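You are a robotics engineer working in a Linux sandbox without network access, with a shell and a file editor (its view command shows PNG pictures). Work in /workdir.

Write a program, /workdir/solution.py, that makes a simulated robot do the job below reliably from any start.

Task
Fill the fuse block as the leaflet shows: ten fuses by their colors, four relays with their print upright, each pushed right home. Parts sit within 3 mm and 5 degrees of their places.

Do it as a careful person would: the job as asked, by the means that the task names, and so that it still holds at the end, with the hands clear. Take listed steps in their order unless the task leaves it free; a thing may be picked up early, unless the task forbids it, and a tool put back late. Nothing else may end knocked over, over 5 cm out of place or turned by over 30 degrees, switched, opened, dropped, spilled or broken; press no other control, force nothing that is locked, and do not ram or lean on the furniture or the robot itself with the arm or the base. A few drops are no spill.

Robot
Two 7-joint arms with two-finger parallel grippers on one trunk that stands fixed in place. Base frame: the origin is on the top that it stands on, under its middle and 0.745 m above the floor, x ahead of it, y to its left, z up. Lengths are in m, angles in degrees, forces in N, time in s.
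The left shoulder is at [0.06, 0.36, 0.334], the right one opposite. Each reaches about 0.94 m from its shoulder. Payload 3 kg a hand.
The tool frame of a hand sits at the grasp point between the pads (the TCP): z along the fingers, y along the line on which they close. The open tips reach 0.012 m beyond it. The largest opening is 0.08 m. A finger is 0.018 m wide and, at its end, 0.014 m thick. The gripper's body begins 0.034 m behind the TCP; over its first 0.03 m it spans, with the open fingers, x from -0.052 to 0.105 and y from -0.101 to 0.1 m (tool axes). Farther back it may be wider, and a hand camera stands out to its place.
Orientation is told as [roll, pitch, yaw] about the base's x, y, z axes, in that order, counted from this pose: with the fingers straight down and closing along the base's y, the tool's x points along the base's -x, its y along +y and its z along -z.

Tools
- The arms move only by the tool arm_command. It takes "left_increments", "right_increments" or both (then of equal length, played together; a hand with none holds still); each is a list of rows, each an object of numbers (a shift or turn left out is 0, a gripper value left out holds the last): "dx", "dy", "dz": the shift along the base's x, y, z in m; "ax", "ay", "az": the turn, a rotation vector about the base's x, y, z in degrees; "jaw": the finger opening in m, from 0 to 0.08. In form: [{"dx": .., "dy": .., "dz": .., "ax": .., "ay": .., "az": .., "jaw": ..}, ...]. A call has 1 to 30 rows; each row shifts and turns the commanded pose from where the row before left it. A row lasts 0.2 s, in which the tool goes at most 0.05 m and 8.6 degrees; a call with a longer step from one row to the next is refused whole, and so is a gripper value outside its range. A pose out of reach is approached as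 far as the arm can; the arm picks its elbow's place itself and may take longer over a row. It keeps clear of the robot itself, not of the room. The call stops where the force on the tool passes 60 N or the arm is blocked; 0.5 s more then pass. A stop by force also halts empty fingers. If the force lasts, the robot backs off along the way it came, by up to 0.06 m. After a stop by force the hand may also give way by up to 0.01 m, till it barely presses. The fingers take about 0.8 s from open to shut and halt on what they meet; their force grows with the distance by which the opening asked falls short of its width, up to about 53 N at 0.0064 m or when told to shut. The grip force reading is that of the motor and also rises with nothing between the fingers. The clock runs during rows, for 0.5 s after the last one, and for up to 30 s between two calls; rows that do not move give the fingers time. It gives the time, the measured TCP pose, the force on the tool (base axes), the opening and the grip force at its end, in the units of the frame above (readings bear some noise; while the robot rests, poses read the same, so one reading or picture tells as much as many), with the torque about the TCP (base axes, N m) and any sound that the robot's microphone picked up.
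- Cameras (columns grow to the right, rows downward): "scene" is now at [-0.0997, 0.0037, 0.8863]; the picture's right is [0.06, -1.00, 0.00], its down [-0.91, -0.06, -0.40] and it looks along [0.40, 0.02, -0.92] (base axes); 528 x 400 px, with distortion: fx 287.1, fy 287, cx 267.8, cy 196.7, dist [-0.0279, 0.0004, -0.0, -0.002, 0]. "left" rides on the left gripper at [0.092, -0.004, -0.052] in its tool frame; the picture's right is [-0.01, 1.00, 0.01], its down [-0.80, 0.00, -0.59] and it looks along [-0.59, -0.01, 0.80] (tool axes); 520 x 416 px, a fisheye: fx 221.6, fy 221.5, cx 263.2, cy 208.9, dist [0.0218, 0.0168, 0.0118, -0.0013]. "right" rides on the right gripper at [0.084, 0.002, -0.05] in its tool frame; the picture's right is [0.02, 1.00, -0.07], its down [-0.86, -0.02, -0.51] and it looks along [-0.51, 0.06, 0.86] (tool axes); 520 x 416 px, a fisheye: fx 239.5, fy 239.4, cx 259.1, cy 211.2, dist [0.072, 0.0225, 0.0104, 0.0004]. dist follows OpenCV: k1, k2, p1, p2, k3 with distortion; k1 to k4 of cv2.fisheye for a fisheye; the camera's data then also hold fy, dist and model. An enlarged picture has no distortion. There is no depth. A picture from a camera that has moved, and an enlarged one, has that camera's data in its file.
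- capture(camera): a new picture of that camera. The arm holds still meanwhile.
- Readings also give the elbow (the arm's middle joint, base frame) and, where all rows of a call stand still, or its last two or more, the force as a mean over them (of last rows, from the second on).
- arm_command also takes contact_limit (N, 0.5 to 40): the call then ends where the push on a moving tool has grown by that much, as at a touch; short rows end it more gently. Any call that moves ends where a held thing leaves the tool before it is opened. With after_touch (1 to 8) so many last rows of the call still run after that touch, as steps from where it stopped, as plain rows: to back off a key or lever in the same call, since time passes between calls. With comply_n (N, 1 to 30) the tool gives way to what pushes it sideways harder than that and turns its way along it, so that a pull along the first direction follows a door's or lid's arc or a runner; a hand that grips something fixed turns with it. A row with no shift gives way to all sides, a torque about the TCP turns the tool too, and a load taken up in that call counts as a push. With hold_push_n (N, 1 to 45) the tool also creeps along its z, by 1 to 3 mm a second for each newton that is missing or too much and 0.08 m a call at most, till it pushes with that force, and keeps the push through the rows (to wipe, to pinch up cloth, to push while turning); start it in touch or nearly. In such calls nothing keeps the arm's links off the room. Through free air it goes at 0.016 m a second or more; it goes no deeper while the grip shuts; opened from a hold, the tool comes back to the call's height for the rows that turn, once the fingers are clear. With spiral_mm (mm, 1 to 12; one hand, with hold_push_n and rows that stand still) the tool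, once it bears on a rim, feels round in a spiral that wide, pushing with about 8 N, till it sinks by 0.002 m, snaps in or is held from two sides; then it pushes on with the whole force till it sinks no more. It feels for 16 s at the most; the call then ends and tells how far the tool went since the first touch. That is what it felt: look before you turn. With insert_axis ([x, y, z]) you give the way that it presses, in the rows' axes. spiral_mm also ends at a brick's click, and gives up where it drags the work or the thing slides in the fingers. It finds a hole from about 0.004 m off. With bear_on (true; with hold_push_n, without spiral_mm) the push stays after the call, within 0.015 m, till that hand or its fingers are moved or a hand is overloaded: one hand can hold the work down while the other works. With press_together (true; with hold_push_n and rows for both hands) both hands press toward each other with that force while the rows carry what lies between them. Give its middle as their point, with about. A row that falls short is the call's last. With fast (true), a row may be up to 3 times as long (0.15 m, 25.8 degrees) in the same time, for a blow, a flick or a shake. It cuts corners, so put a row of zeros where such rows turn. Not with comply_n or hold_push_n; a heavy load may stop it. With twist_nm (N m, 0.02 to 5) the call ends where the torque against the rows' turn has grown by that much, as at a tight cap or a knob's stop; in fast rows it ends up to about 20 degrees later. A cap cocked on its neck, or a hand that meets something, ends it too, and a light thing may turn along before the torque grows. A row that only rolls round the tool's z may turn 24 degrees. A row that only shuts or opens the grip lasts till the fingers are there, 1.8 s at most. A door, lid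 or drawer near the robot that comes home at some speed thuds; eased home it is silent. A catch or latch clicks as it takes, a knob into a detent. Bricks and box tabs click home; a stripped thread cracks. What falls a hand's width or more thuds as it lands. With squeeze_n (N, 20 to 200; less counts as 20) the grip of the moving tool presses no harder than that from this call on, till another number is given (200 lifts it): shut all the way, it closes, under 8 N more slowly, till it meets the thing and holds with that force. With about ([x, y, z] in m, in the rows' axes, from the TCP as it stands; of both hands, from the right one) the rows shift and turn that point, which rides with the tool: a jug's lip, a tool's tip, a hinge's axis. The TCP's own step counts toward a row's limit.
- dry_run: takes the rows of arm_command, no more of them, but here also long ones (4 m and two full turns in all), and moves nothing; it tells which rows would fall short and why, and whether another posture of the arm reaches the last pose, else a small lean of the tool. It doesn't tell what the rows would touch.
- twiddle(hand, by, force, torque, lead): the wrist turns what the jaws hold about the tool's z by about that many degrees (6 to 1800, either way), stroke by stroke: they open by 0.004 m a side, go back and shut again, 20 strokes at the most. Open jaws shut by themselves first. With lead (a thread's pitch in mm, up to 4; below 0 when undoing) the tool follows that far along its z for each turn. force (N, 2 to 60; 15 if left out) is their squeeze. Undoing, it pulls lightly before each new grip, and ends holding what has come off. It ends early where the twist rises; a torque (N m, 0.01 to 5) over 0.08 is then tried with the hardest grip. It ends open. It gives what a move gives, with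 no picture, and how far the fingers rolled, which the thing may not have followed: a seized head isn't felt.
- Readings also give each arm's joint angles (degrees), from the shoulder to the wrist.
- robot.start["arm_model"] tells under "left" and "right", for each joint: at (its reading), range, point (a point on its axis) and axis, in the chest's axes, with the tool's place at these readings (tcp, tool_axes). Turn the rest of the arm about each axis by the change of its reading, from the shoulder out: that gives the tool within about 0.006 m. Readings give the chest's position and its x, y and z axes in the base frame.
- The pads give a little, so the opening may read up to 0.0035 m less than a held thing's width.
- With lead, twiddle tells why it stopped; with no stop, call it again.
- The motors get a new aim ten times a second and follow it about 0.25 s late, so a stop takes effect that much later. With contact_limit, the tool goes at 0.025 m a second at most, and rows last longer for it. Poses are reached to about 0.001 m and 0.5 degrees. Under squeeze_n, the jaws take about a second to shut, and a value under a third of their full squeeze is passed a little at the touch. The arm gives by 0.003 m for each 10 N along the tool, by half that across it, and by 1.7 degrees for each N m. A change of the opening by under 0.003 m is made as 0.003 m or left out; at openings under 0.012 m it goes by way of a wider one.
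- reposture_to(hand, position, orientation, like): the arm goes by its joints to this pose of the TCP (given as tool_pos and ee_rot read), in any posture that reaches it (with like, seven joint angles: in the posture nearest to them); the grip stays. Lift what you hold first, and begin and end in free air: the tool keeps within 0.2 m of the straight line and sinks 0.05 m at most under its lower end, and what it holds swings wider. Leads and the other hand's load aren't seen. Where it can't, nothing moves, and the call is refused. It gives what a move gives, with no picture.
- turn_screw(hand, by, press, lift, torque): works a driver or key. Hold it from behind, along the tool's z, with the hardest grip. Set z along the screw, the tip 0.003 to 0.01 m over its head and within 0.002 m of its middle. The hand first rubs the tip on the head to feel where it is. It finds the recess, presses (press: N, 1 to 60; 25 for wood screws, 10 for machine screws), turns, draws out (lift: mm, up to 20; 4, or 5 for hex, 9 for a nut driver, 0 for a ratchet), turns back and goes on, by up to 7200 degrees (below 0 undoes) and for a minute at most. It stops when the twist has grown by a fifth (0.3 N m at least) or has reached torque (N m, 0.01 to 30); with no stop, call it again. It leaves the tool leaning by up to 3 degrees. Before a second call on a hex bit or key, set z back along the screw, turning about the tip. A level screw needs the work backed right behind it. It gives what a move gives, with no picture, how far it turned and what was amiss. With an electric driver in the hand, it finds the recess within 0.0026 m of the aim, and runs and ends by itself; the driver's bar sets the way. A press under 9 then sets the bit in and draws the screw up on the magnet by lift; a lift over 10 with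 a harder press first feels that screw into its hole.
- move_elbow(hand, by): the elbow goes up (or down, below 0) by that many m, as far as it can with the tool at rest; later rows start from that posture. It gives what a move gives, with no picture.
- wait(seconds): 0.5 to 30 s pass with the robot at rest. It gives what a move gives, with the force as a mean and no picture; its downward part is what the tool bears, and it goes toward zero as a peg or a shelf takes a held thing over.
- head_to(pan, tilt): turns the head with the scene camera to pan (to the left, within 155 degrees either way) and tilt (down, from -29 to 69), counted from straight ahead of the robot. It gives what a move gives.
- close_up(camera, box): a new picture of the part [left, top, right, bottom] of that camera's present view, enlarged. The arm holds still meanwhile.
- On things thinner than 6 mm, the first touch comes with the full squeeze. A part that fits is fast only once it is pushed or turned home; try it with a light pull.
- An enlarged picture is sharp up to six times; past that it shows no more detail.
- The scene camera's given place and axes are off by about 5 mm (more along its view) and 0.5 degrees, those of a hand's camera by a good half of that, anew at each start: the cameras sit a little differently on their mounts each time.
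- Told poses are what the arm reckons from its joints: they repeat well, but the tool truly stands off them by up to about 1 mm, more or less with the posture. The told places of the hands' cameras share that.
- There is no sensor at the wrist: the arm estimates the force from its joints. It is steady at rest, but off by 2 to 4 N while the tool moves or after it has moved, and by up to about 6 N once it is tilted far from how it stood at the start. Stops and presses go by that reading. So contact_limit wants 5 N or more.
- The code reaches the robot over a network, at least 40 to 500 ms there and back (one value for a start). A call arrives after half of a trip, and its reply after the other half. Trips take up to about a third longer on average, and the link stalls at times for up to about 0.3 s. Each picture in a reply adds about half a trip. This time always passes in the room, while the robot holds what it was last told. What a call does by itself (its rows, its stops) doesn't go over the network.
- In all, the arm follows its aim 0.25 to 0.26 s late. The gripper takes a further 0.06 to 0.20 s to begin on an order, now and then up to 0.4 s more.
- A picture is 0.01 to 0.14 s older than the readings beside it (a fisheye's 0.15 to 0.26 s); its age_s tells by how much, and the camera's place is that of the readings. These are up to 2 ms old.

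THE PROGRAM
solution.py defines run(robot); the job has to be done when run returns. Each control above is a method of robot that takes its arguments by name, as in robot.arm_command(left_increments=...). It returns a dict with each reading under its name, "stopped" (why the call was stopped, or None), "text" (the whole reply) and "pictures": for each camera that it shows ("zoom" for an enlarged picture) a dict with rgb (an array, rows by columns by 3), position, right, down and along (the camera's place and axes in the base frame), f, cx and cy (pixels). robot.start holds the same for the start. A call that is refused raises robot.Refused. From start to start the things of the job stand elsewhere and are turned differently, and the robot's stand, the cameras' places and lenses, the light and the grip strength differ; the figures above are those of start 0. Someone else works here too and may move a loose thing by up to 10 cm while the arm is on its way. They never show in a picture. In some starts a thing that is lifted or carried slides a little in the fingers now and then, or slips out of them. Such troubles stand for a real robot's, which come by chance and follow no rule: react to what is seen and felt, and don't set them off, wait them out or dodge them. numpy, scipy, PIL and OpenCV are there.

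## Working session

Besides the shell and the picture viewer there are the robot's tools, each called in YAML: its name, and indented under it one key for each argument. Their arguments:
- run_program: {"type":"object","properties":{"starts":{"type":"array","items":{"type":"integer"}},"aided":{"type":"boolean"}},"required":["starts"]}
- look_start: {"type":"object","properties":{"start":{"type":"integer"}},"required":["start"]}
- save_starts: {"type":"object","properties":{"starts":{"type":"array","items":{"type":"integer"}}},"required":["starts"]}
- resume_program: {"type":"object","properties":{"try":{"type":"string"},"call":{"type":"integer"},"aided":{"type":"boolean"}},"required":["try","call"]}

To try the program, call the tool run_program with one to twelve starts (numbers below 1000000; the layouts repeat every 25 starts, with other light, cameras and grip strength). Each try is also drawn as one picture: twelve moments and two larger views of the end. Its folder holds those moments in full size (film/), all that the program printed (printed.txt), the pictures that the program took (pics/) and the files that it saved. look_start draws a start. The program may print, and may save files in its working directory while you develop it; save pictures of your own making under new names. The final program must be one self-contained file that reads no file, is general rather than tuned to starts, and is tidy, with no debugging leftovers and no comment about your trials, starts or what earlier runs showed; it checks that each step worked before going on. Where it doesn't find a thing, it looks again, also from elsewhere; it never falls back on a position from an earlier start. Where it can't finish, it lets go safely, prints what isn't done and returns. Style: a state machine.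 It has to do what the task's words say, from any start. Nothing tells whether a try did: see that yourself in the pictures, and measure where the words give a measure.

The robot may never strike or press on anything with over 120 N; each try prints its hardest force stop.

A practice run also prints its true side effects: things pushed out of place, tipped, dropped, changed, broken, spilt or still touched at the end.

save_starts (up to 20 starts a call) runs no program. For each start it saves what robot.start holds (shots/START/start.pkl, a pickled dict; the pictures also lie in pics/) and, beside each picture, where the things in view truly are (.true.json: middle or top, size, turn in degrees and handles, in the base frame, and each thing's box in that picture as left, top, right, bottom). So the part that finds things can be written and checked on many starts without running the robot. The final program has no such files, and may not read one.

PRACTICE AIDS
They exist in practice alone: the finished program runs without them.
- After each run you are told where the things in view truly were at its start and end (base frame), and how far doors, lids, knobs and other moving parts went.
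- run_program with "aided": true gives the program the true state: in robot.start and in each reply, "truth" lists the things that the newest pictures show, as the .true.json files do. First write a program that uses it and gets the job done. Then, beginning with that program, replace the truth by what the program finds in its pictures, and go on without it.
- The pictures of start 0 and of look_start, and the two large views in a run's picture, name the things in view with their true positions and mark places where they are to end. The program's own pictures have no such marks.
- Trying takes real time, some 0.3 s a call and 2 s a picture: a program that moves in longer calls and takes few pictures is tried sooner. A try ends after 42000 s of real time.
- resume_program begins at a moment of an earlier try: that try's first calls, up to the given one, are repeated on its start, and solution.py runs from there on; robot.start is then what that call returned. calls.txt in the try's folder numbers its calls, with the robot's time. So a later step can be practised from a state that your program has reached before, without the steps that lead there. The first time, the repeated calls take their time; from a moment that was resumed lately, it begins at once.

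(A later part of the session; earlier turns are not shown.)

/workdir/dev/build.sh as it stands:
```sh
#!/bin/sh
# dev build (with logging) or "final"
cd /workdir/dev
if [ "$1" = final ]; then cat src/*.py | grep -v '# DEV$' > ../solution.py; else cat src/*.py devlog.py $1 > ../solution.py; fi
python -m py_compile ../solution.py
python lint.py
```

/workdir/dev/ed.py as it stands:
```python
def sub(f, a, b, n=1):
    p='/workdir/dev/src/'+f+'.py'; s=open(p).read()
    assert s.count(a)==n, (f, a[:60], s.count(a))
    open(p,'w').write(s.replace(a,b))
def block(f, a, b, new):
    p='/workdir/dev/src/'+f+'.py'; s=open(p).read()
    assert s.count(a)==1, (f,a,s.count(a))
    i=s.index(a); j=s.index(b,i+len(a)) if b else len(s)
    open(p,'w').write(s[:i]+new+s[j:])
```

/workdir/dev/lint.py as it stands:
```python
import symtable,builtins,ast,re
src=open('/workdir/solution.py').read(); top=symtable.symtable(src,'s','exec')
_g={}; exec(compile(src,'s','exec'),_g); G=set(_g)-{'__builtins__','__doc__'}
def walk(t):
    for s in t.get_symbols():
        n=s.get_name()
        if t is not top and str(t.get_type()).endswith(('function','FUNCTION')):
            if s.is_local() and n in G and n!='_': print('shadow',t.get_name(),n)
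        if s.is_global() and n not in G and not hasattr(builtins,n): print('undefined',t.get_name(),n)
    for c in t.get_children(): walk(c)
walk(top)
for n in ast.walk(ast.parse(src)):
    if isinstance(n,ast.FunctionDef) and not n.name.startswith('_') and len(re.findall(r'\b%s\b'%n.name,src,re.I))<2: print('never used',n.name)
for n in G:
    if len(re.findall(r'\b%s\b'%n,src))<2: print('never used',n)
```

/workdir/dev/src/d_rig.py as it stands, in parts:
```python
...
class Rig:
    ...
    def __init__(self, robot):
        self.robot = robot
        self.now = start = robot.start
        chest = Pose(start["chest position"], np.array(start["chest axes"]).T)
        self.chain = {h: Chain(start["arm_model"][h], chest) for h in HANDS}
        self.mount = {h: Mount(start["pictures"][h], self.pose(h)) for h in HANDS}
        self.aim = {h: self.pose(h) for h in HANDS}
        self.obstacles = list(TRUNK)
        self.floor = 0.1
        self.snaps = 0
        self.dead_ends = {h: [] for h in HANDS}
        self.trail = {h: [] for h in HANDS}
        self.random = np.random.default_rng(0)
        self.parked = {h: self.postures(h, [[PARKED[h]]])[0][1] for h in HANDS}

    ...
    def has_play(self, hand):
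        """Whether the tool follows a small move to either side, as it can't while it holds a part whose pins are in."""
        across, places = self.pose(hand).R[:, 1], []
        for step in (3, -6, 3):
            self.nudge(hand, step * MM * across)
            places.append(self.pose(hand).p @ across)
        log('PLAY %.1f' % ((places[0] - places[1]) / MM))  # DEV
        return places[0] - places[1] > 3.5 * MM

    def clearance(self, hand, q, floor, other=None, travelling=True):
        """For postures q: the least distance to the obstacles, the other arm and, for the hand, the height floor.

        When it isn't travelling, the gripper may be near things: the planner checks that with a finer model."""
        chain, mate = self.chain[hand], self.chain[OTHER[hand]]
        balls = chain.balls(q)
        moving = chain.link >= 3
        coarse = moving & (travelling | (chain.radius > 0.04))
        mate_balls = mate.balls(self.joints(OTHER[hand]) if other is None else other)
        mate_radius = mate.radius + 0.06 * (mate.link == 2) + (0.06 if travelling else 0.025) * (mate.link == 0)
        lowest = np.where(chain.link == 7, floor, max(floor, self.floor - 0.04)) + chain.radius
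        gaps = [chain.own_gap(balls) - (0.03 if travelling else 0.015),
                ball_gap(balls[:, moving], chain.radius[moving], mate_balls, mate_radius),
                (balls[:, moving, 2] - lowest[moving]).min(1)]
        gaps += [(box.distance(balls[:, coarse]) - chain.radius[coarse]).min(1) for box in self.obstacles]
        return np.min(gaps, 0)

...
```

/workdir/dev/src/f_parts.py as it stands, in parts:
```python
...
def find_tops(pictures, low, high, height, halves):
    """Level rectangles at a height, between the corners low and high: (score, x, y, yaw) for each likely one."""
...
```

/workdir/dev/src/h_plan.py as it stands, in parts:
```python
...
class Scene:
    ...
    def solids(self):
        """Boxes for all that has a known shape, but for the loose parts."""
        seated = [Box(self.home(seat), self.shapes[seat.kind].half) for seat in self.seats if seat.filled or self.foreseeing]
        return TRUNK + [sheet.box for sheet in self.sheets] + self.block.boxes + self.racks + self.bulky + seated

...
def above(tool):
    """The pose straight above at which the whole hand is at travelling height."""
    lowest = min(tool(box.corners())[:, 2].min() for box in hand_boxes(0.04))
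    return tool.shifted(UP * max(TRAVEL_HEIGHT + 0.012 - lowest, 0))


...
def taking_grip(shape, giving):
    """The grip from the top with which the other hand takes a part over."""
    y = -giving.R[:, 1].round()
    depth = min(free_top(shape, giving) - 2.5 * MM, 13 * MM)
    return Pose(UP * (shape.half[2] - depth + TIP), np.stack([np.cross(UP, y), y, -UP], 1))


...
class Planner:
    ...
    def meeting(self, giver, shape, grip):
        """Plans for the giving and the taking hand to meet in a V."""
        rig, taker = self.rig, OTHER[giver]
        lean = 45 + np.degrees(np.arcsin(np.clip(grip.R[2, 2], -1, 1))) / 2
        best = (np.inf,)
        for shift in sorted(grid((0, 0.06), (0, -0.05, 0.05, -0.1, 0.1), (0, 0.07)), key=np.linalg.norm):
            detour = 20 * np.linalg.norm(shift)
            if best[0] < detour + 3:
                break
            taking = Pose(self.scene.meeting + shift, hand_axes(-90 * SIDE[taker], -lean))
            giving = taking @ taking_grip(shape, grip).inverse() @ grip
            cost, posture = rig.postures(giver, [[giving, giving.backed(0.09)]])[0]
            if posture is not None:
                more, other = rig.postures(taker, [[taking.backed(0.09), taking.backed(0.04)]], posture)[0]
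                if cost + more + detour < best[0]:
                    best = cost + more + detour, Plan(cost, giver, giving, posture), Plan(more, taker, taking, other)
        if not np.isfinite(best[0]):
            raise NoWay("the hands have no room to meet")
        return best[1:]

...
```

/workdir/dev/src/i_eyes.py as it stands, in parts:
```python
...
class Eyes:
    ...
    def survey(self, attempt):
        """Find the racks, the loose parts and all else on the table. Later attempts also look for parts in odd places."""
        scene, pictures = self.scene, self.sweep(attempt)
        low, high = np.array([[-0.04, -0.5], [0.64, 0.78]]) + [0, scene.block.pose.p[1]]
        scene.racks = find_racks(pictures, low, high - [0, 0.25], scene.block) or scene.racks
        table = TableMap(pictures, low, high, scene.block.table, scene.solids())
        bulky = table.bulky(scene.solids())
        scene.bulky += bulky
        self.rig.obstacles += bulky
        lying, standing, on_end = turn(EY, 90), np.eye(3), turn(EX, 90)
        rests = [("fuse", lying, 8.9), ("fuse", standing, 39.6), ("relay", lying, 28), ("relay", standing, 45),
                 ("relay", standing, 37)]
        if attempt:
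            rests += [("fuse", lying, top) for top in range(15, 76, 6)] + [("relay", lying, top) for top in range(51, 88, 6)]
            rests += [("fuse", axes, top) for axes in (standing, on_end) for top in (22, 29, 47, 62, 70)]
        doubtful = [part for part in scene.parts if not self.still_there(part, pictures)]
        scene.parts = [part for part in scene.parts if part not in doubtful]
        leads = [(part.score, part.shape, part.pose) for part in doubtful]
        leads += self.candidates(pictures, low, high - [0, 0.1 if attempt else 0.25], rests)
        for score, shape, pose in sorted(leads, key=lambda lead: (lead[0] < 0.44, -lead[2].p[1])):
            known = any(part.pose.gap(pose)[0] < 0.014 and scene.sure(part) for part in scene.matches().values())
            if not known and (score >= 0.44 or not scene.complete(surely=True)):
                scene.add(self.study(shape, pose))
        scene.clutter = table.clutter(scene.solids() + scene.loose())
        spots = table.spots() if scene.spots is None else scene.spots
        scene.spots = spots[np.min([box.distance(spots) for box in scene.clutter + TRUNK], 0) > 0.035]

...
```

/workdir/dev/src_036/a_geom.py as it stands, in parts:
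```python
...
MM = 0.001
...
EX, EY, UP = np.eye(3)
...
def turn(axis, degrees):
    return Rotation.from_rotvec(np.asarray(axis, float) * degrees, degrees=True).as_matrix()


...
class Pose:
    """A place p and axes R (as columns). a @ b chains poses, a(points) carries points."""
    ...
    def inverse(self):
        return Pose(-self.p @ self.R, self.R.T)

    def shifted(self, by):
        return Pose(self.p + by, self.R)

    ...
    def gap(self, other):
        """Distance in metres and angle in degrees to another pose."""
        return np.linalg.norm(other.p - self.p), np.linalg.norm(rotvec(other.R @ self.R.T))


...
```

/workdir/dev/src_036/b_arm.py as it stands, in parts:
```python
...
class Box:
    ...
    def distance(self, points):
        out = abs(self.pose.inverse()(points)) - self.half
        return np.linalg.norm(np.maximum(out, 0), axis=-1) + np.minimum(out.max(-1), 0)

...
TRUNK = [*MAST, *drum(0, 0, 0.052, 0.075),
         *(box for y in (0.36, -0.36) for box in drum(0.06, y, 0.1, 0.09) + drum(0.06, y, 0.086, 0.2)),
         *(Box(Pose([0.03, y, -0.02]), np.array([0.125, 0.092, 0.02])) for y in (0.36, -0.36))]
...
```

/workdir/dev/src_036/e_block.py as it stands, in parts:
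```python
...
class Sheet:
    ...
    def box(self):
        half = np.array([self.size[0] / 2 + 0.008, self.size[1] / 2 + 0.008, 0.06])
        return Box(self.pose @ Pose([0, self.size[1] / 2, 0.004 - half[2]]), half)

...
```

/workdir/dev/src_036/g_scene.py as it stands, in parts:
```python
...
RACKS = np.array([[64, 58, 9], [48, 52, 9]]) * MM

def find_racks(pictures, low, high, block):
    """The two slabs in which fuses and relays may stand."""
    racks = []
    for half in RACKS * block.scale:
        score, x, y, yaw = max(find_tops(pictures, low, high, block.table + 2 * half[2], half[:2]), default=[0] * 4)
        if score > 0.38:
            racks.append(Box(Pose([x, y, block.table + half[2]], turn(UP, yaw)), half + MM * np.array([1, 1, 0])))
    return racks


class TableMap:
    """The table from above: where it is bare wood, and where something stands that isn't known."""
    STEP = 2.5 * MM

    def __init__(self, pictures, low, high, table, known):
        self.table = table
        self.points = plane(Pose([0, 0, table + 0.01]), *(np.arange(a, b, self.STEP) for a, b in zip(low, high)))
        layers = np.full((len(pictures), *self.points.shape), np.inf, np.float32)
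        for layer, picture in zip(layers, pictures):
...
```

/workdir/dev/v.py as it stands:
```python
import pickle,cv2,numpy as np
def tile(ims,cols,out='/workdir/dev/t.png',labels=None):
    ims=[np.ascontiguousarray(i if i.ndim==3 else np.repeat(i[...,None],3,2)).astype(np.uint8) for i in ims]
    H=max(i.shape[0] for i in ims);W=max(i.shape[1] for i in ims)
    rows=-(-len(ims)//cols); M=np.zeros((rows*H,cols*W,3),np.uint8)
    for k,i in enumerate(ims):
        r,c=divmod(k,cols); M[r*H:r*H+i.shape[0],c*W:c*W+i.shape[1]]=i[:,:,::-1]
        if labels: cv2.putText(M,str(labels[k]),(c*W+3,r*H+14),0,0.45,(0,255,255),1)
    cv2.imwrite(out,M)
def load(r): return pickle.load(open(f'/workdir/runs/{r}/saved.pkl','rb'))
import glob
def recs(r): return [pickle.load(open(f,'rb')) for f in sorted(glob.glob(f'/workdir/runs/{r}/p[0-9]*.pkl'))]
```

```bash
cd /workdir; ls runs | tail -8; grep -n "MEET\|TROUBLE\|PLAY" runs/043_start1014/log.txt | head -60; cat dev/track.py; cat dev/sim.py | head -80
```

```text
038_start1024
039_start1024
040_start127
041_start1005
042_start127
043_start1005
043_start1014
043_start1024
218:MEET 1.4 0.6 [0.35 0.13 0.17]
424:MEET 0.7 1.2 [0.35 0.13 0.17]
465:TROUBLE PRESS relay 2 from the left doesn't stand in its seat
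654:MEET 1.3 0.6 [0.35 0.13 0.17]
728:MEET 0.7 1.2 [0.35 0.13 0.17]
851:MEET 1.0 1.7 [0.35 0.08 0.17]
868:TROUBLE HAND_OVER stopped in row 4 (right hand): the force on the tool passed its limit at 80 N (the readings are from after the stop); the commanded pose is now the measured one
872:TROUBLE RECOVER stopped in row 3 (right hand): the force on the tool passed its limit at 78 N (the readings are from after the stop); the commanded pose is now the measured one
900:PLAY 5.2
954:MEET 1.3 0.5 [0.35 0.13 0.17]
1114:MEET 0.7 1.2 [0.35 0.13 0.17]
1214:MEET 1.7 0.5 [0.35 0.13 0.17]
1255:TROUBLE PRESS fuse 4 from the left doesn't stand in its seat
1800:MEET 1.4 0.5 [0.35 0.13 0.17]
"""rack scores in all logged surveys"""
from tconf import *
from multiprocessing import Pool
def surveys(d):
    out=[]; cur=None
    for l in open(d+'/log.txt'):
        if l.startswith('== SURVEY'): cur=[]; out.append(cur)
        elif l.startswith(('CAND','STUDY','==')): cur=None
        m=re.match(r'\s+#(\d+) close_up',l)
        if m and cur is not None: cur.append(int(m[1]))
    return [o for o in out if len(o)>5]
def one(d):
    r=d.split('/')[-1]; P={p.n:p for p in pics(r)[0]}; out=[]
    first=int(sorted(glob.glob(d+'/s[0-9]*.pkl'))[0][-8:-4])
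    for ns in surveys(d)[:8]:
        sc=scene_at(r,max(first,ns[-1])); b=sc.block
        low, high = np.array([[-0.04, -0.5], [0.64, 0.53]]) + [0, b.pose.p[1]]; row=[]
        for half,known in zip(RACKS*b.scale,scene_at(r,first).racks):
            tops=sorted(find_tops([P[n] for n in ns],low,high,b.table+2*half[2],half[:2]),reverse=True)
            near=lambda t:np.hypot(t[1]-known.pose.p[0],t[2]-known.pose.p[1])<.012
            row+=[max([t[0] for t in tops if near(t)],default=0),max([t[0] for t in tops if not near(t)],default=0)]
        out.append((r,ns[0],*row))
    return out
if __name__=='__main__':
    ds=sorted(sum((glob.glob(f'/workdir/runs/{a}*') for a in sys.argv[1:]),[]))
    res=sum(Pool(2).map(one,ds,1),[]); a=np.array([r[2:] for r in res]); print(len(a)); print(np.percentile(a,[0,5,25,50,75,95,100],axis=0).round(2).T)
    for r in res:
        if min(r[2],r[4])<.47 or max(r[3],r[5])>.38: print(*r[:2],np.round(r[2:],2))
"""Offline kinematic run of the whole Job with ideal perception. usage: sim.py <0|1|runs..> [-s seed] [-v]"""
from fake import *
import lib
V='-v' in sys.argv
def log(*a):
    if V: print(*a,flush=True)
lib.log=log; lib.print=lambda *a: None
class Refused(Exception): pass
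class Kin:
    Refused=Refused
    def __init__(s,rig): s.rig=rig; s.q={h:rig.parked[h].copy() for h in HANDS}; s.P={h:PARKED[h] for h in HANDS}; s.o={h:0.08 for h in HANDS}; s.t=0; s.carry=[]; s.job=None
    def reply(s,text=''):
        o=dict(stopped=None,text=text,time_s=s.t)
        for h in HANDS:
            o[h+'_tool_pos']=s.P[h].p; o[h+'_ee_rot']=Rotation.from_matrix(s.P[h].R@FINGERS_DOWN).as_euler('xyz',degrees=True); o[h+'_joint angles']=s.q[h]
            o[h+'_opening']=s.o[h]; o[h+'_finger_force']=0; o[h+'_ft_force']=[0,0,0]
        return o
    def reposture_to(s,hand,position,orientation,like):
        if s.job.holder==hand: s.carry.append(s.rig.chain[hand].tools(np.linspace(s.q[hand],like,8))[0])
        s.q[hand]=np.array(like); s.P[hand]=Pose(position,hand_axes(*orientation[::-1])); s.t+=2.6; return s.reply()
    def arm_command(s,**k):
        h='left' if 'left_increments' in k else 'right'; c=s.rig.chain[h]; s.t+=0.9
        for r in k[h+'_increments']:
            g=lambda *n:np.array([r.get(x,0) for x in n]); P=Pose(s.P[h].p+g('dx','dy','dz'),turn(g('ax','ay','az'),1)@s.P[h].R); s.t+=0.2
            m=lib.JOINT_MARGIN; lib.JOINT_MARGIN=m*0.3; q,ok=c.solve(P.p[None],P.R[None],s.q[h][None],True); lib.JOINT_MARGIN=m
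            s.short=not ok[0]
            if not ok[0]: break
            s.q[h]=q[0]; s.P[h]=P; s.o[h]=r.get('jaw',s.o[h])
        return s.reply('heard: snap' if 'spiral_mm' in k else '')
    def dry_run(s,**k):
        keep=dict(s.q),dict(s.P),s.t; h='left' if 'left_increments' in k else 'right'; s.arm_command(**k); ok=s.P[h].gap(keep[1][h])[0]<1e-4 and not s.short; s.q,s.P,s.t=keep
        if not ok: s.job.ev.append('dry')
        return dict(text='ok' if ok else 'would fall short')
class SimEyes(Eyes):
    def close_up(s,hand,centre,reach):
        class P: pose=s.rig.pose(hand)@s.rig.mount[hand].told
        return P
    def confirm(s,hand,part): return True
    def study(s,shape,pose):
        n=len(s.views_of(pose.p)); p=s.job.part; new=Part(shape,pose,0.7,p.colour,True)
        if n<3: s.job.ev.append('v%d'%n)
        s.job.world[s.job.world.index(p)]=new; return new
    def survey(s,attempt): s.scene.parts=[p for p in s.job.world]; s.job.ev.append('S')
class SimJob(Job):
    def holds(s,hand,grip): return s.rig.opening(hand)==0
    def look_at_grip(s,hands=None): s.part.print_read=True
    def lower(s,hand,tool,careful=0.045):
        return super().lower(hand,tool,careful)+(6*MM if s.plan.job=='wipe' else 0)
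    def inspect(s):
        for t in s.scene.seats: t.home=t.filled
        return State.FINISH
    def after_trouble(s,state):
        s.ev.append('T(%s:%s)'%(state.name,sys.exc_info()[1])); return super().after_trouble(state) if s.troubles<6 else State.END
for nm,tg in dict(lay='L',drag='D',hand_over='h',insert='').items():
    def mk(nm,tg):
        def f(s):
            r=getattr(Job,nm)(s)
            if nm=='insert':
                if s.seat.filled: s.world.remove(s.part); s.ev.append('. ')
            else: s.ev.append(tg if nm!='drag' else 'P' if s.plan.job=='pinch' else 'W')
            return r
        return f
    setattr(SimJob,nm,mk(nm,tg))
def make(r,seed):
    _,rig,sc,pl=setup(r); rnd=np.random.default_rng(seed); sc.spots=sc.spots[np.min([box.distance(sc.spots) for box in sc.clutter + TRUNK], 0) > 0.035]
    b=Box(Pose([0.31,sc.block.pose.p[1]+0.62,0]),np.array([0.14,0.09,0.15])); sc.bulky=[b]; rig.obstacles.append(b)
    if seed:
        for kind in ('fuse','relay'):
            ps=[p for p in sc.parts if p.shape.name==kind]; cols=[p.colour for p in ps]
            for p,i in zip(ps,rnd.permutation(len(ps))):
                p.colour=cols[i]
                if kind=='relay': p.pose=p.pose@Pose(R=turn(UP,90*rnd.integers(4)))
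    for p in sc.parts: p.score=0.7
    k=Kin(rig); start=rig.robot; job=SimJob(start); rig.robot=k; rig.now=k.reply(); rig.aim=dict(k.P); k.job=job
    job.rig,job.scene,job.planner,job.eyes=rig,sc,pl,SimEyes(rig,sc); job.eyes.job=job; job.world=list(sc.parts); job.ev=[]
    job.find_leaflets=lambda:State.CHOOSE
    return job,k
if __name__=='__main__':
    seed=int(sys.argv[sys.argv.index('-s')+1]) if '-s' in sys.argv else 0
    for r in (RUNS[int(sys.argv[1])::2] if len(sys.argv[1])==1 else [a for a in sys.argv[1:] if 'start' in a]):
```

```bash
cd /workdir; sed -n 835,905p runs/043_start1014/log.txt | cut -c1-230
```

```text
   #626 934.9 repos r [0.4888, -0.2832, 0.2578] [-2.5, 1.8, 52.0] 0.0455 [-0.1, -1.8, -0.1] [11, -13, 0, 145, -4, 47, -38] dq 0 
   #627 937.1 repos r [0.2352, 0.0857, 0.1238] [-0.2, 0.3, 104.6] 0.0455 [0.7, -0.5, -1.0] [60, 10, 7, 141, -3, 28, -33] dq 1 
   #628 dry every row is in reach
   #629 938.2 arm_c r [0.2351, 0.0849, 0.1236] [-0.2, 0.2, 105.1] 0.0415 [0.4, -0.7, -0.8] [60, 10, 7, 141, -3, 28, -34]  
   #630 close_up right [184, 108, 369, 293] wall 908 cpu 126
CONFIRM 0.89 0.81 [0.2 0.4 0. ]
   #631 939.6 arm_c r [0.2347, 0.0854, 0.0834] [-0.1, 0.3, 104.6] 0.0415 [0.3, 0.1, -0.1] [61, 16, 6, 141, -5, 22, -31]  
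   #632 942.6 arm_c r [0.2351, 0.0851, 0.0379] [-0.1, 0.3, 104.6] 0.0415 [0.6, -0.6, 0.4] [62, 23, 5, 139, -8, 16, -30]  
   #633 943.8 arm_c r [0.2351, 0.0851, 0.0379] [-0.1, -0.2, 104.6] 0.0285 [0.3, -0.8, 0.1] [61, 23, 5, 139, -7, 16, -30]  
   #634 945.6 arm_c r [0.2353, 0.0847, 0.1232] [-0.1, -0.2, 104.6] 0.0285 [-0.7, 0.4, -0.4] [58, 10, 9, 142, -3, 27, -33]  
   #635 close_up right [176, 187, 366, 369] wall 915 cpu 126
  GRIP 0.80 [-1.8 -0.2  0.1] [-0.3  1.9 -0. ] *
  GRIP 0.80 [-1.9 -0.2  0.2] [-0.3  2.1 -0.1] 
  GRIP 0.80 [-1.9 -0.2  0.2] [-0.2  2.2  0.1] 
FAULT flip
== HAND_OVER fuse 2 from the left
MEET 1.0 1.7 [0.35 0.08 0.17]
   #636 948.6 repos r [0.2259, 0.0558, 0.1981] [27.2, -40.2, 98.0] 0.0285 [-1.1, -0.7, 2.3] [46, -2, 8, 147, 68, 51, -105] dq 5 
   #637 950.9 repos r [0.3507, 0.053, 0.1694] [-179.3, -87.5, -91.4] 0.0285 [-1.8, -2.8, 28.1] [37, 19, -1, 149, 127, 85, -170] dq 2 
   #638 953.4 repos l [0.3663, 0.366, 0.2238] [-40.8, -36.4, -45.5] 0.0 [-0.8, 0.7, -0.3] [-20, -12, -4, 154, 40, 78, -107] dq 2 
   #639 955.7 repos l [0.35, 0.17, 0.1715] [3.3, -89.1, -93.6] 0.0 [0.2, -0.1, 0.4] [-7, 10, 3, 160, 86, 89, -171] dq 1 
   #640 956.8 arm_c l [0.3505, 0.1142, 0.1698] [-3.3, -89.1, -86.7] 0.0445 [-0.3, 1.3, -1.6] [-1, 11, 9, 160, 97, 86, -171]  
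   #641 close_up left [195, 167, 344, 315] wall 930 cpu 127
   #642 close_up right [169, 203, 369, 389] wall 931 cpu 127
  GRIP 0.55 [ 0.8  1.4 -0.7] [-0.4 -0.8 -0.2] *
  GRIP 0.54 [ 0.8  1.4 -0.7] [ 0.9 -2.   1. ] 
  GRIP 0.55 [ 0.9  1.3 -0.6] [ 0.  -0.3 -0.1] 
   #643 958.3 arm_c l [0.3503, 0.0991, 0.1697] [12.4, -89.6, -102.4] 0.0445 [-0.5, 3.2, -1.6] [0, 12, 11, 159, 100, 85, -172]  
   #644 960.1 arm_c l [0.3507, 0.0795, 0.1687] [11.0, -89.6, -101.0] 0.0445 [0.1, 1.4, -1.4] [1, 12, 13, 158, 103, 84, -172]  
   #645 961.5 arm_c l [0.3501, 0.0794, 0.1696] [18.3, -89.6, -108.4] 0.0285 [-2.2, 1.8, 1.8] [1, 12, 13, 158, 103, 84, -172]  
   #646 963.3 arm_c r [0.351, 0.0517, 0.1679] [177.8, -88.0, -88.3] 0.0455 [-0.5, -0.7, 2.0] [37, 18, -1, 149, 126, 85, -170]  
   #647 964.8 arm_c r [0.3468, 0.0125, 0.1805] [-175.1, -76.3, -93.5] 0.0455 [0.2, 2.8, 3.2] [31, 23, -3, 150, 118, 102, -175]  stopped in row 4 (right hand): the force on the tool passed its limit at 80 N 
PRINT HAND_OVER: stopped in row 4 (right hand): the force on the tool passed its limit at 80 N (the readings are from after the stop); the commanded pose is now the measured one
TROUBLE HAND_OVER stopped in row 4 (right hand): the force on the tool passed its limit at 80 N (the readings are from after the stop); the commanded pose is now the measured one
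== RECOVER fuse 2 from the left
   #648 966.2 arm_c r [0.3466, -0.0215, 0.1882] [-177.6, -70.4, -90.5] 0.0455 [-1.1, 1.1, 4.1] [26, 26, -5, 151, 111, 110, -177]  stopped in row 3 (right hand): the force on the tool passed its limit at 78 N 
PRINT RECOVER: stopped in row 3 (right hand): the force on the tool passed its limit at 78 N (the readings are from after the stop); the commanded pose is now the measured one
TROUBLE RECOVER stopped in row 3 (right hand): the force on the tool passed its limit at 78 N (the readings are from after the stop); the commanded pose is now the measured one
== RECOVER fuse 2 from the left
   #649 967.9 arm_c r [0.3466, -0.0214, 0.2493] [-176.2, -70.5, -92.0] 0.0455 [-0.7, 0.0, 1.3] [26, 12, -4, 156, 113, 106, -170]  
   #650 969.3 arm_c l [0.3501, 0.0795, 0.2269] [12.3, -89.6, -102.4] 0.0285 [-0.9, 1.3, -1.1] [1, -1, 14, 163, 104, 85, -162]  
== INSERT fuse 2 from the left
   #651 971.7 repos r [0.3792, -0.2572, 0.2677] [55.9, -45.9, 41.5] 0.0455 [-0.1, 0.1, 0.7] [-4, -12, -7, 152, 54, 87, -106] dq 1 
   #652 974.0 repos r [0.2996, -0.6197, 0.3604] [0.0, 0.0, 0.1] 0.0455 [1.2, 0.9, -0.2] [-38, -36, -8, 148, -5, 67, -42] dq 1 
   #653 976.3 repos l [0.2941, 0.097, 0.1915] [-33.4, -30.7, -83.9] 0.0285 [-0.8, 1.7, -0.7] [33, -10, -2, 156, 50, 60, -98] dq 2 
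   #654 979.1 repos l [0.2826, -0.0057, 0.1235] [0.0, -0.1, -83.9] 0.0285 [-0.7, -1.3, -0.5] [51, 3, 6, 151, -1, 24, -24] dq 7 
   #655 dry every row is in reach
   #656 980.0 arm_c l [0.2827, -0.0056, 0.1236] [0.0, -0.2, -83.9] 0.0285 [-0.7, -1.3, -0.5] [51, 3, 6, 151, 0, 24, -24]  
   #657 981.0 arm_c l [0.2828, -0.0051, 0.1021] [0.0, -0.2, -83.9] 0.0285 [0.3, -0.1, 0.3] [57, 7, 1, 151, 0, 21, -25]  
   #658 close_up left [176, 190, 360, 368] wall 960 cpu 127
  GRIP 0.61 [ 0.3 -0.   1.5] [0.4 3.7 0.6] *
  GRIP 0.62 [-0.5 -0.1  2.1] [ 0.1  4.3 -0.1] 
  GRIP 0.62 [-1.  -0.1  2.6] [-0.8  5.1 -1. ] 
   #659 983.3 arm_c l [0.2825, -0.0046, 0.075] [0.2, -3.8, -83.5] 0.0285 [-1.0, 0.3, 0.5] [55, 12, 3, 152, 3, 11, -28]  
   #660 985.5 arm_c l [0.2828, -0.0047, 0.061] [0.2, -3.8, -83.5] 0.0285 [-0.8, 0.2, 0.3] [55, 14, 3, 152, 3, 9, -28]  
   #661 1002.7 arm_c l [0.2836, -0.0046, 0.0584] [0.6, -3.9, -82.2] 0.0285 [-0.9, -1.8, 7.0] [55, 15, 2, 152, 1, 8, -25]  the left went: [0.0008, 0.0003, -0.0022]
ENTERED 14.9
   #662 1003.9 arm_c l [0.2835, -0.0046, 0.0584] [0.6, -4.1, -83.2] 0.0285 [-0.5, -1.4, 12.9] [54, 15, 3, 152, 1, 8, -26]  
   #663 1005.1 arm_c l [0.2836, -0.0047, 0.0583] [0.7, -4.1, -83.3] 0.0285 [-3.7, -0.7, 16.8] [55, 15, 3, 152, 1, 8, -26]  
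   #664 1006.4 arm_c l [0.2836, -0.0047, 0.0583] [0.7, -4.1, -83.3] 0.0285 [-1.9, 1.4, 21.9] [55, 15, 3, 152, 1, 8, -26]  
   #665 1007.4 arm_c l [0.2834, -0.0044, 0.0583] [0.5, -4.2, -84.1] 0.0285 [-3.1, 0.7, 11.9] [54, 15, 4, 152, 1, 8, -28]  
INSERTED False [0.2 1.2 2.3]
   #666 1008.6 arm_c l [0.2866, -0.0036, 0.0582] [0.6, -4.2, -84.1] 0.0285 [-2.5, 0.1, 8.3] [53, 15, 4, 152, 1, 8, -28]  
   #667 1009.9 arm_c l [0.2815, -0.0046, 0.0579] [0.7, -4.3, -84.2] 0.0285 [0.2, 1.2, 10.2] [54, 15, 3, 152, 1, 7, -27]  
   #668 1011.0 arm_c l [0.2832, -0.0041, 0.0578] [0.6, -4.2, -84.2] 0.0285 [-2.5, 0.4, 6.5] [54, 15, 4, 152, 1, 8, -27]  
PLAY 5.2
PRINT INSERT: the pins aren't in their slots, so the fuse is laid down and taken anew
   #669 1012.6 arm_c l [0.2828, -0.0033, 0.121] [0.5, -4.0, -84.1] 0.0285 [0.0, -0.6, -0.4] [53, 3, 5, 154, 2, 18, -28]  
   #670 1013.9 arm_c l [0.2897, -0.0136, 0.1333] [0.6, -4.1, -84.1] 0.0285 [-0.6, 0.4, -0.6] [52, 2, 5, 151, 2, 21, -28]  
   #671 close_up left [177, 188, 360, 365] wall 1000 cpu 127
  GRIP 0.60 [ 0.6 -0.1 -2.6] [-0.1  2.5  0.3] *
```

```bash
cd /workdir/dev; cat lib.py tconf.py | head -70; time python track.py 043
```

```text
from v import *
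import time,sys
for _f in sorted(glob.glob('/workdir/dev/src/*.py')): exec(compile(open(_f).read(),_f,'exec'))
np.set_printoptions(precision=4,suppress=True,linewidth=200)
class M0:
    def __init__(s): s.error=Pose()
def pics(run):
    R=recs(run); ms={h:M0() for h in HANDS}
    for h in HANDS: ms[h].error=Pose(*R[-1]['err'][h])
    out=[]
    for r,f in zip(R,sorted(glob.glob(f'/workdir/runs/{run}/p[0-9]*.pkl'))):
        p=Picture(r['pic'],ms[r['hand']]); p.rec=r; p.n=int(f[-8:-4]); out.append(p)
        h=r['hand']; ro,pi,ya=r['now'][h+'_ee_rot']; p.tool=Pose(r['now'][h+'_tool_pos'],hand_axes(ya,pi,ro)); p.opening=r['now'][h+'_opening']
    return out,ms
def data(r):
    P,ms=pics(r); w=pickle.load(open(f'/workdir/runs/{r}/world.pkl','rb'))
    c=w.get('recal')
    if c:
        for h in HANDS: ms[h].error=Pose(*c[3][h])
    else: c=w['block']
    w['blk']=Block(Pose(c[0],c[1]),c[2]); w['P']={p.n:p for p in P}
    w['shs']=[Sheet(Pose(p,R),size,sc) for p,R,size,sc in w['sheets']]
    for h in HANDS:
        o=[]
        for n,sl,px in w.get('seen',[]):
            p=w['P'][n]
            if p.rec['hand']==h: c=p.sample(w['blk'].at(plane(Pose(),span(0.108,0.0005),span(0.008,0.0005)-0.025))).reshape(-1,3); c=c[c.max(1)<245].mean(0); o.append(c/c.mean())
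        ms[h].white=np.mean(o,0) if o else np.ones(3)
    return w
RUNS=['012_start%d'%s for s in (0,1,2,3,5,6,7,8,9,10,11)]+['013_start%d'%s for s in (29,12,13,14,15,16,17,18,19,20,21,22)]
COL=['yellow']*3+['green']*2+['orange']*2+['red']+['blue']*2+['brown','white','white','blue']
def draw(p,shape,pose,size=200,reach=0.033,screens=()):
    uv=p.pixels(pose.p); r=np.linalg.norm(p.pixels(pose.p+reach*p.pose.R[:,0])-uv); k=size/(2*r)
    im=cv2.warpAffine(p.rgb,np.array([[k,0,size/2-k*uv[0]],[0,k,size/2-k*uv[1]]]),(size,size))
    for u,wt in zip(p.pixels(pose(shape.points)),shape.weights(pose,p.pose.p,screens)):
        if wt>0: cv2.circle(im,tuple(int(round(v)) for v in (u-uv)*k+size/2),1,(0,255,255),-1)
    return im
def text(im,s,y=12):
    im=np.ascontiguousarray(im); cv2.putText(im,s,(2,y),0,0.4,(0,0,0),3); cv2.putText(im,s,(2,y),0,0.4,(255,255,255),1); return im
from lib import *
import re
def unplain(o,shapes=None):
    if isinstance(o,tuple) and o[0]=='Shape': return o[1]
    if isinstance(o,tuple) and isinstance(o[1],dict):
        c=globals()[o[0]]; x=c.__new__(c); x.__dict__.update({k:unplain(v) for k,v in o[1].items()}); return x
    if isinstance(o,list): return [unplain(x) for x in o]
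    return o
def scene_at(r,n):
    f=[f for f in sorted(glob.glob(f'/workdir/runs/{r}/s[0-9]*.pkl')) if int(f[-8:-4])<=n][-1]
    sc=unplain(pickle.load(open(f,'rb'))['scene']); sc.shapes=Scene(sc.block,sc.sheets).shapes
    for p in sc.parts: p.shape=sc.shapes[p.shape]
    return sc
if __name__=='__main__':
  for d in sorted(sum((glob.glob(f'/workdir/runs/{a}*') for a in sys.argv[1:]),[])):
    r=d.split('/')[-1]; P={p.n:p for p in pics(r)[0]}; ok=0
    for l in open(d+'/log.txt'):
        m=re.match(r'\s+#(\d+)',l)
        if m: n=int(m[1])
        if l.startswith('PLAN'): pos=np.array(re.findall(r'\[(.*?)\]',l)[0].split(),float); job=re.search(r'(fit|move|pinch|wipe)',l)[1]
        if l.startswith('CONFIRM'):
            sc=scene_at(r,n); part=min(sc.parts,key=lambda p:np.linalg.norm(p.pose.p-pos)); p=P[n]; out=[]
            for extra in ([],[Box(p.tool@b.pose,b.half) for b in hand_boxes(p.opening)[:6]]):
                f=Fitter([p],part.pose.p,screens=sc.screens(part.pose.p)+extra); w=f.weights(part.shape,part.pose).sum()
                fit=f.fit(part.shape,part.pose,(0.8,0.8,0,0,0,1),levels=(0,1,1,2,2)); out.append((w,f.score(part.shape,fit),fit))
            gap=out[0][2].gap(out[1][2])[0]/MM
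            if gap>0.4 or min(o[1] for o in out)<0.4 or out[1][0]<22: print(r,n,job,part.shape.name,'w %.0f->%.0f score %.2f->%.2f shift %.1f->%.1f'%(out[0][0],out[1][0],out[0][1],out[1][1],*[o[2].gap(part.pose)[0]/MM for o in out]))
            else: ok+=1
    print(r,'same',ok)
24
[[0.39 0.44 0.51 0.56 0.58 0.62 0.64]
 [0.29 0.29 0.3  0.32 0.39 0.41 0.41]
 [0.   0.   0.45 0.58 0.63 0.66 0.75]
 [0.   0.   0.26 0.29 0.32 0.68 0.71]]
043_start1014 238 [0.58 0.41 0.58 0.27]
043_start1014 361 [0.51 0.4  0.58 0.25]
043_start1014 399 [0.57 0.39 0.62 0.26]
043_start1014 927 [0.54 0.4  0.66 0.27]
043_start1014 958 [0.39 0.39 0.63 0.  ]
043_start1014 1015 [0.57 0.41 0.63 0.26]
043_start1014 1076 [0.58 0.41 0.6  0.25]
043_start1024 43 [0.55 0.33 0.45 0.  ]
043_start1024 263 [0.54 0.31 0.42 0.  ]
043_start1024 362 [0.43 0.3  0.5  0.  ]
043_start1024 890 [0.51 0.29 0.   0.71]
043_start1024 957 [0.57 0.3  0.   0.69]
043_start1024 1057 [0.5  0.32 0.   0.66]
043_start1024 1351 [0.48 0.31 0.   0.66]
043_start1024 1408 [0.51 0.29 0.   0.6 ]
real	0m25.018s
user	0m34.924s
sys	0m3.550s
```

```bash
cd /workdir/dev; cp -r src src_043; python - <<'E'
from ed import *
sub('d_rig', "return places[0] - places[1] > 3.5 * MM", "return places[0] - places[1] > 2.3 * MM")
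sub('h_plan', """            giving = taking @ taking_grip(shape, grip).inverse() @ grip
""", """            giving = taking @ taking_grip(shape, grip).inverse() @ grip
            rise = UP * max(above(tool).p[2] - tool.p[2] for tool in (taking, giving))
            taking, giving = taking.shifted(rise), giving.shifted(rise)
""")
block('g_scene', "def find_racks(", "class TableMap", '''def find_racks(pictures, low, high, block, known):
    """The two slabs in which fuses and relays may stand. A known one counts as moved only if it clearly shows elsewhere."""
    racks = []
    for half in RACKS * block.scale:
        room, choices = half + MM * np.array([1, 1, 0]), [(0.38, None)]
        before = [rack for rack in known if np.allclose(rack.half, room)]
        for score, x, y, yaw in find_tops(pictures, low, high, block.table + 2 * half[2], half[:2]):
            pose = Pose([x, y, block.table + half[2]], turn(UP, yaw))
            choices.append((score + 0.08 * any(rack.pose.gap(pose)[0] < 0.012 for rack in before), Box(pose, room)))
        racks.append(max(choices + [(0.45, rack) for rack in before], key=lambda choice: choice[0])[1])
    return [rack for rack in racks if rack]


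''')
sub('i_eyes', """        scene.racks = find_racks(pictures, low, high - [0, 0.25], scene.block) or scene.racks
        table = TableMap(pictures, low, high, scene.block.table, scene.solids())
        bulky = table.bulky(scene.solids())
        scene.bulky += bulky
        self.rig.obstacles += bulky
""", """        scene.racks = find_racks(pictures, low, high - [0, 0.25], scene.block, scene.racks)
        # A rack that wasn't made out before has passed for something bulky.
        scene.bulky = [box for box in scene.bulky if all(box.distance(rack.pose.p) > 0 for rack in scene.racks)]
        table = TableMap(pictures, low, high, scene.block.table, scene.solids())
        scene.bulky = self.rig.bulky = scene.bulky + table.bulky(scene.solids())
""")
sub('d_rig', "        self.obstacles = list(TRUNK)\n", "        self.obstacles, self.bulky = list(TRUNK), []\n")
sub('d_rig', "for box in self.obstacles]", "for box in self.obstacles + self.bulky]")
E
./build.sh | grep -v "undefined top"; tail -8 sim.py; (time python sim.py 012_start0 012_start2 013_start14) 2>&1 | tail
```

```text
    job.rig,job.scene,job.planner,job.eyes=rig,sc,pl,SimEyes(rig,sc); job.eyes.job=job; job.world=list(sc.parts); job.ev=[]
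    job.find_leaflets=lambda:State.CHOOSE
    return job,k
if __name__=='__main__':
    seed=int(sys.argv[sys.argv.index('-s')+1]) if '-s' in sys.argv else 0
    for r in (RUNS[int(sys.argv[1])::2] if len(sys.argv[1])==1 else [a for a in sys.argv[1:] if 'start' in a]):
        t=time.time(); job,k=make(r,seed); n=len(job.world); job.run(); C=np.vstack(k.carry); y=job.scene.block.pose.p[1]
        print(r[9:],'%d/%d'%(sum(s.filled for s in job.scene.seats),n),'cpu%d sim%d'%(time.time()-t,k.t),'carry %.0fm x%.2f..%.2f y%.2f..%.2f z%.2f'%(sum(np.linalg.norm(np.diff(c,axis=0),axis=1).sum() for c in k.carry),C[:,0].min(),C[:,0].max(),C[:,1].min()-y,C[:,1].max()-y,C[:,2].max()),''.join(job.ev),flush=True)
0 12/12 cpu137 sim1157 carry 7m x0.14..0.46 y-0.25..0.31 z0.20 PSSSSPSSSSWSSSSh. h. LSSSSh. . h. PSSSSLSSSSh. . h. LSSSSh. . LSSSSh. h. 
2 14/14 cpu135 sim1350 carry 11m x0.12..0.54 y-0.29..0.44 z0.33 WWWLh. . Lh. Lh. Lh. PLh. Lh. Lh. Lh. . h. . . . 
14 14/14 cpu105 sim1095 carry 7m x0.15..0.53 y-0.25..0.34 z0.22 Ph. h. h. h. . WLh. . Lh. . h. h. h. . Lh. 

real	6m18.354s
user	6m12.036s
sys	0m6.399s
```

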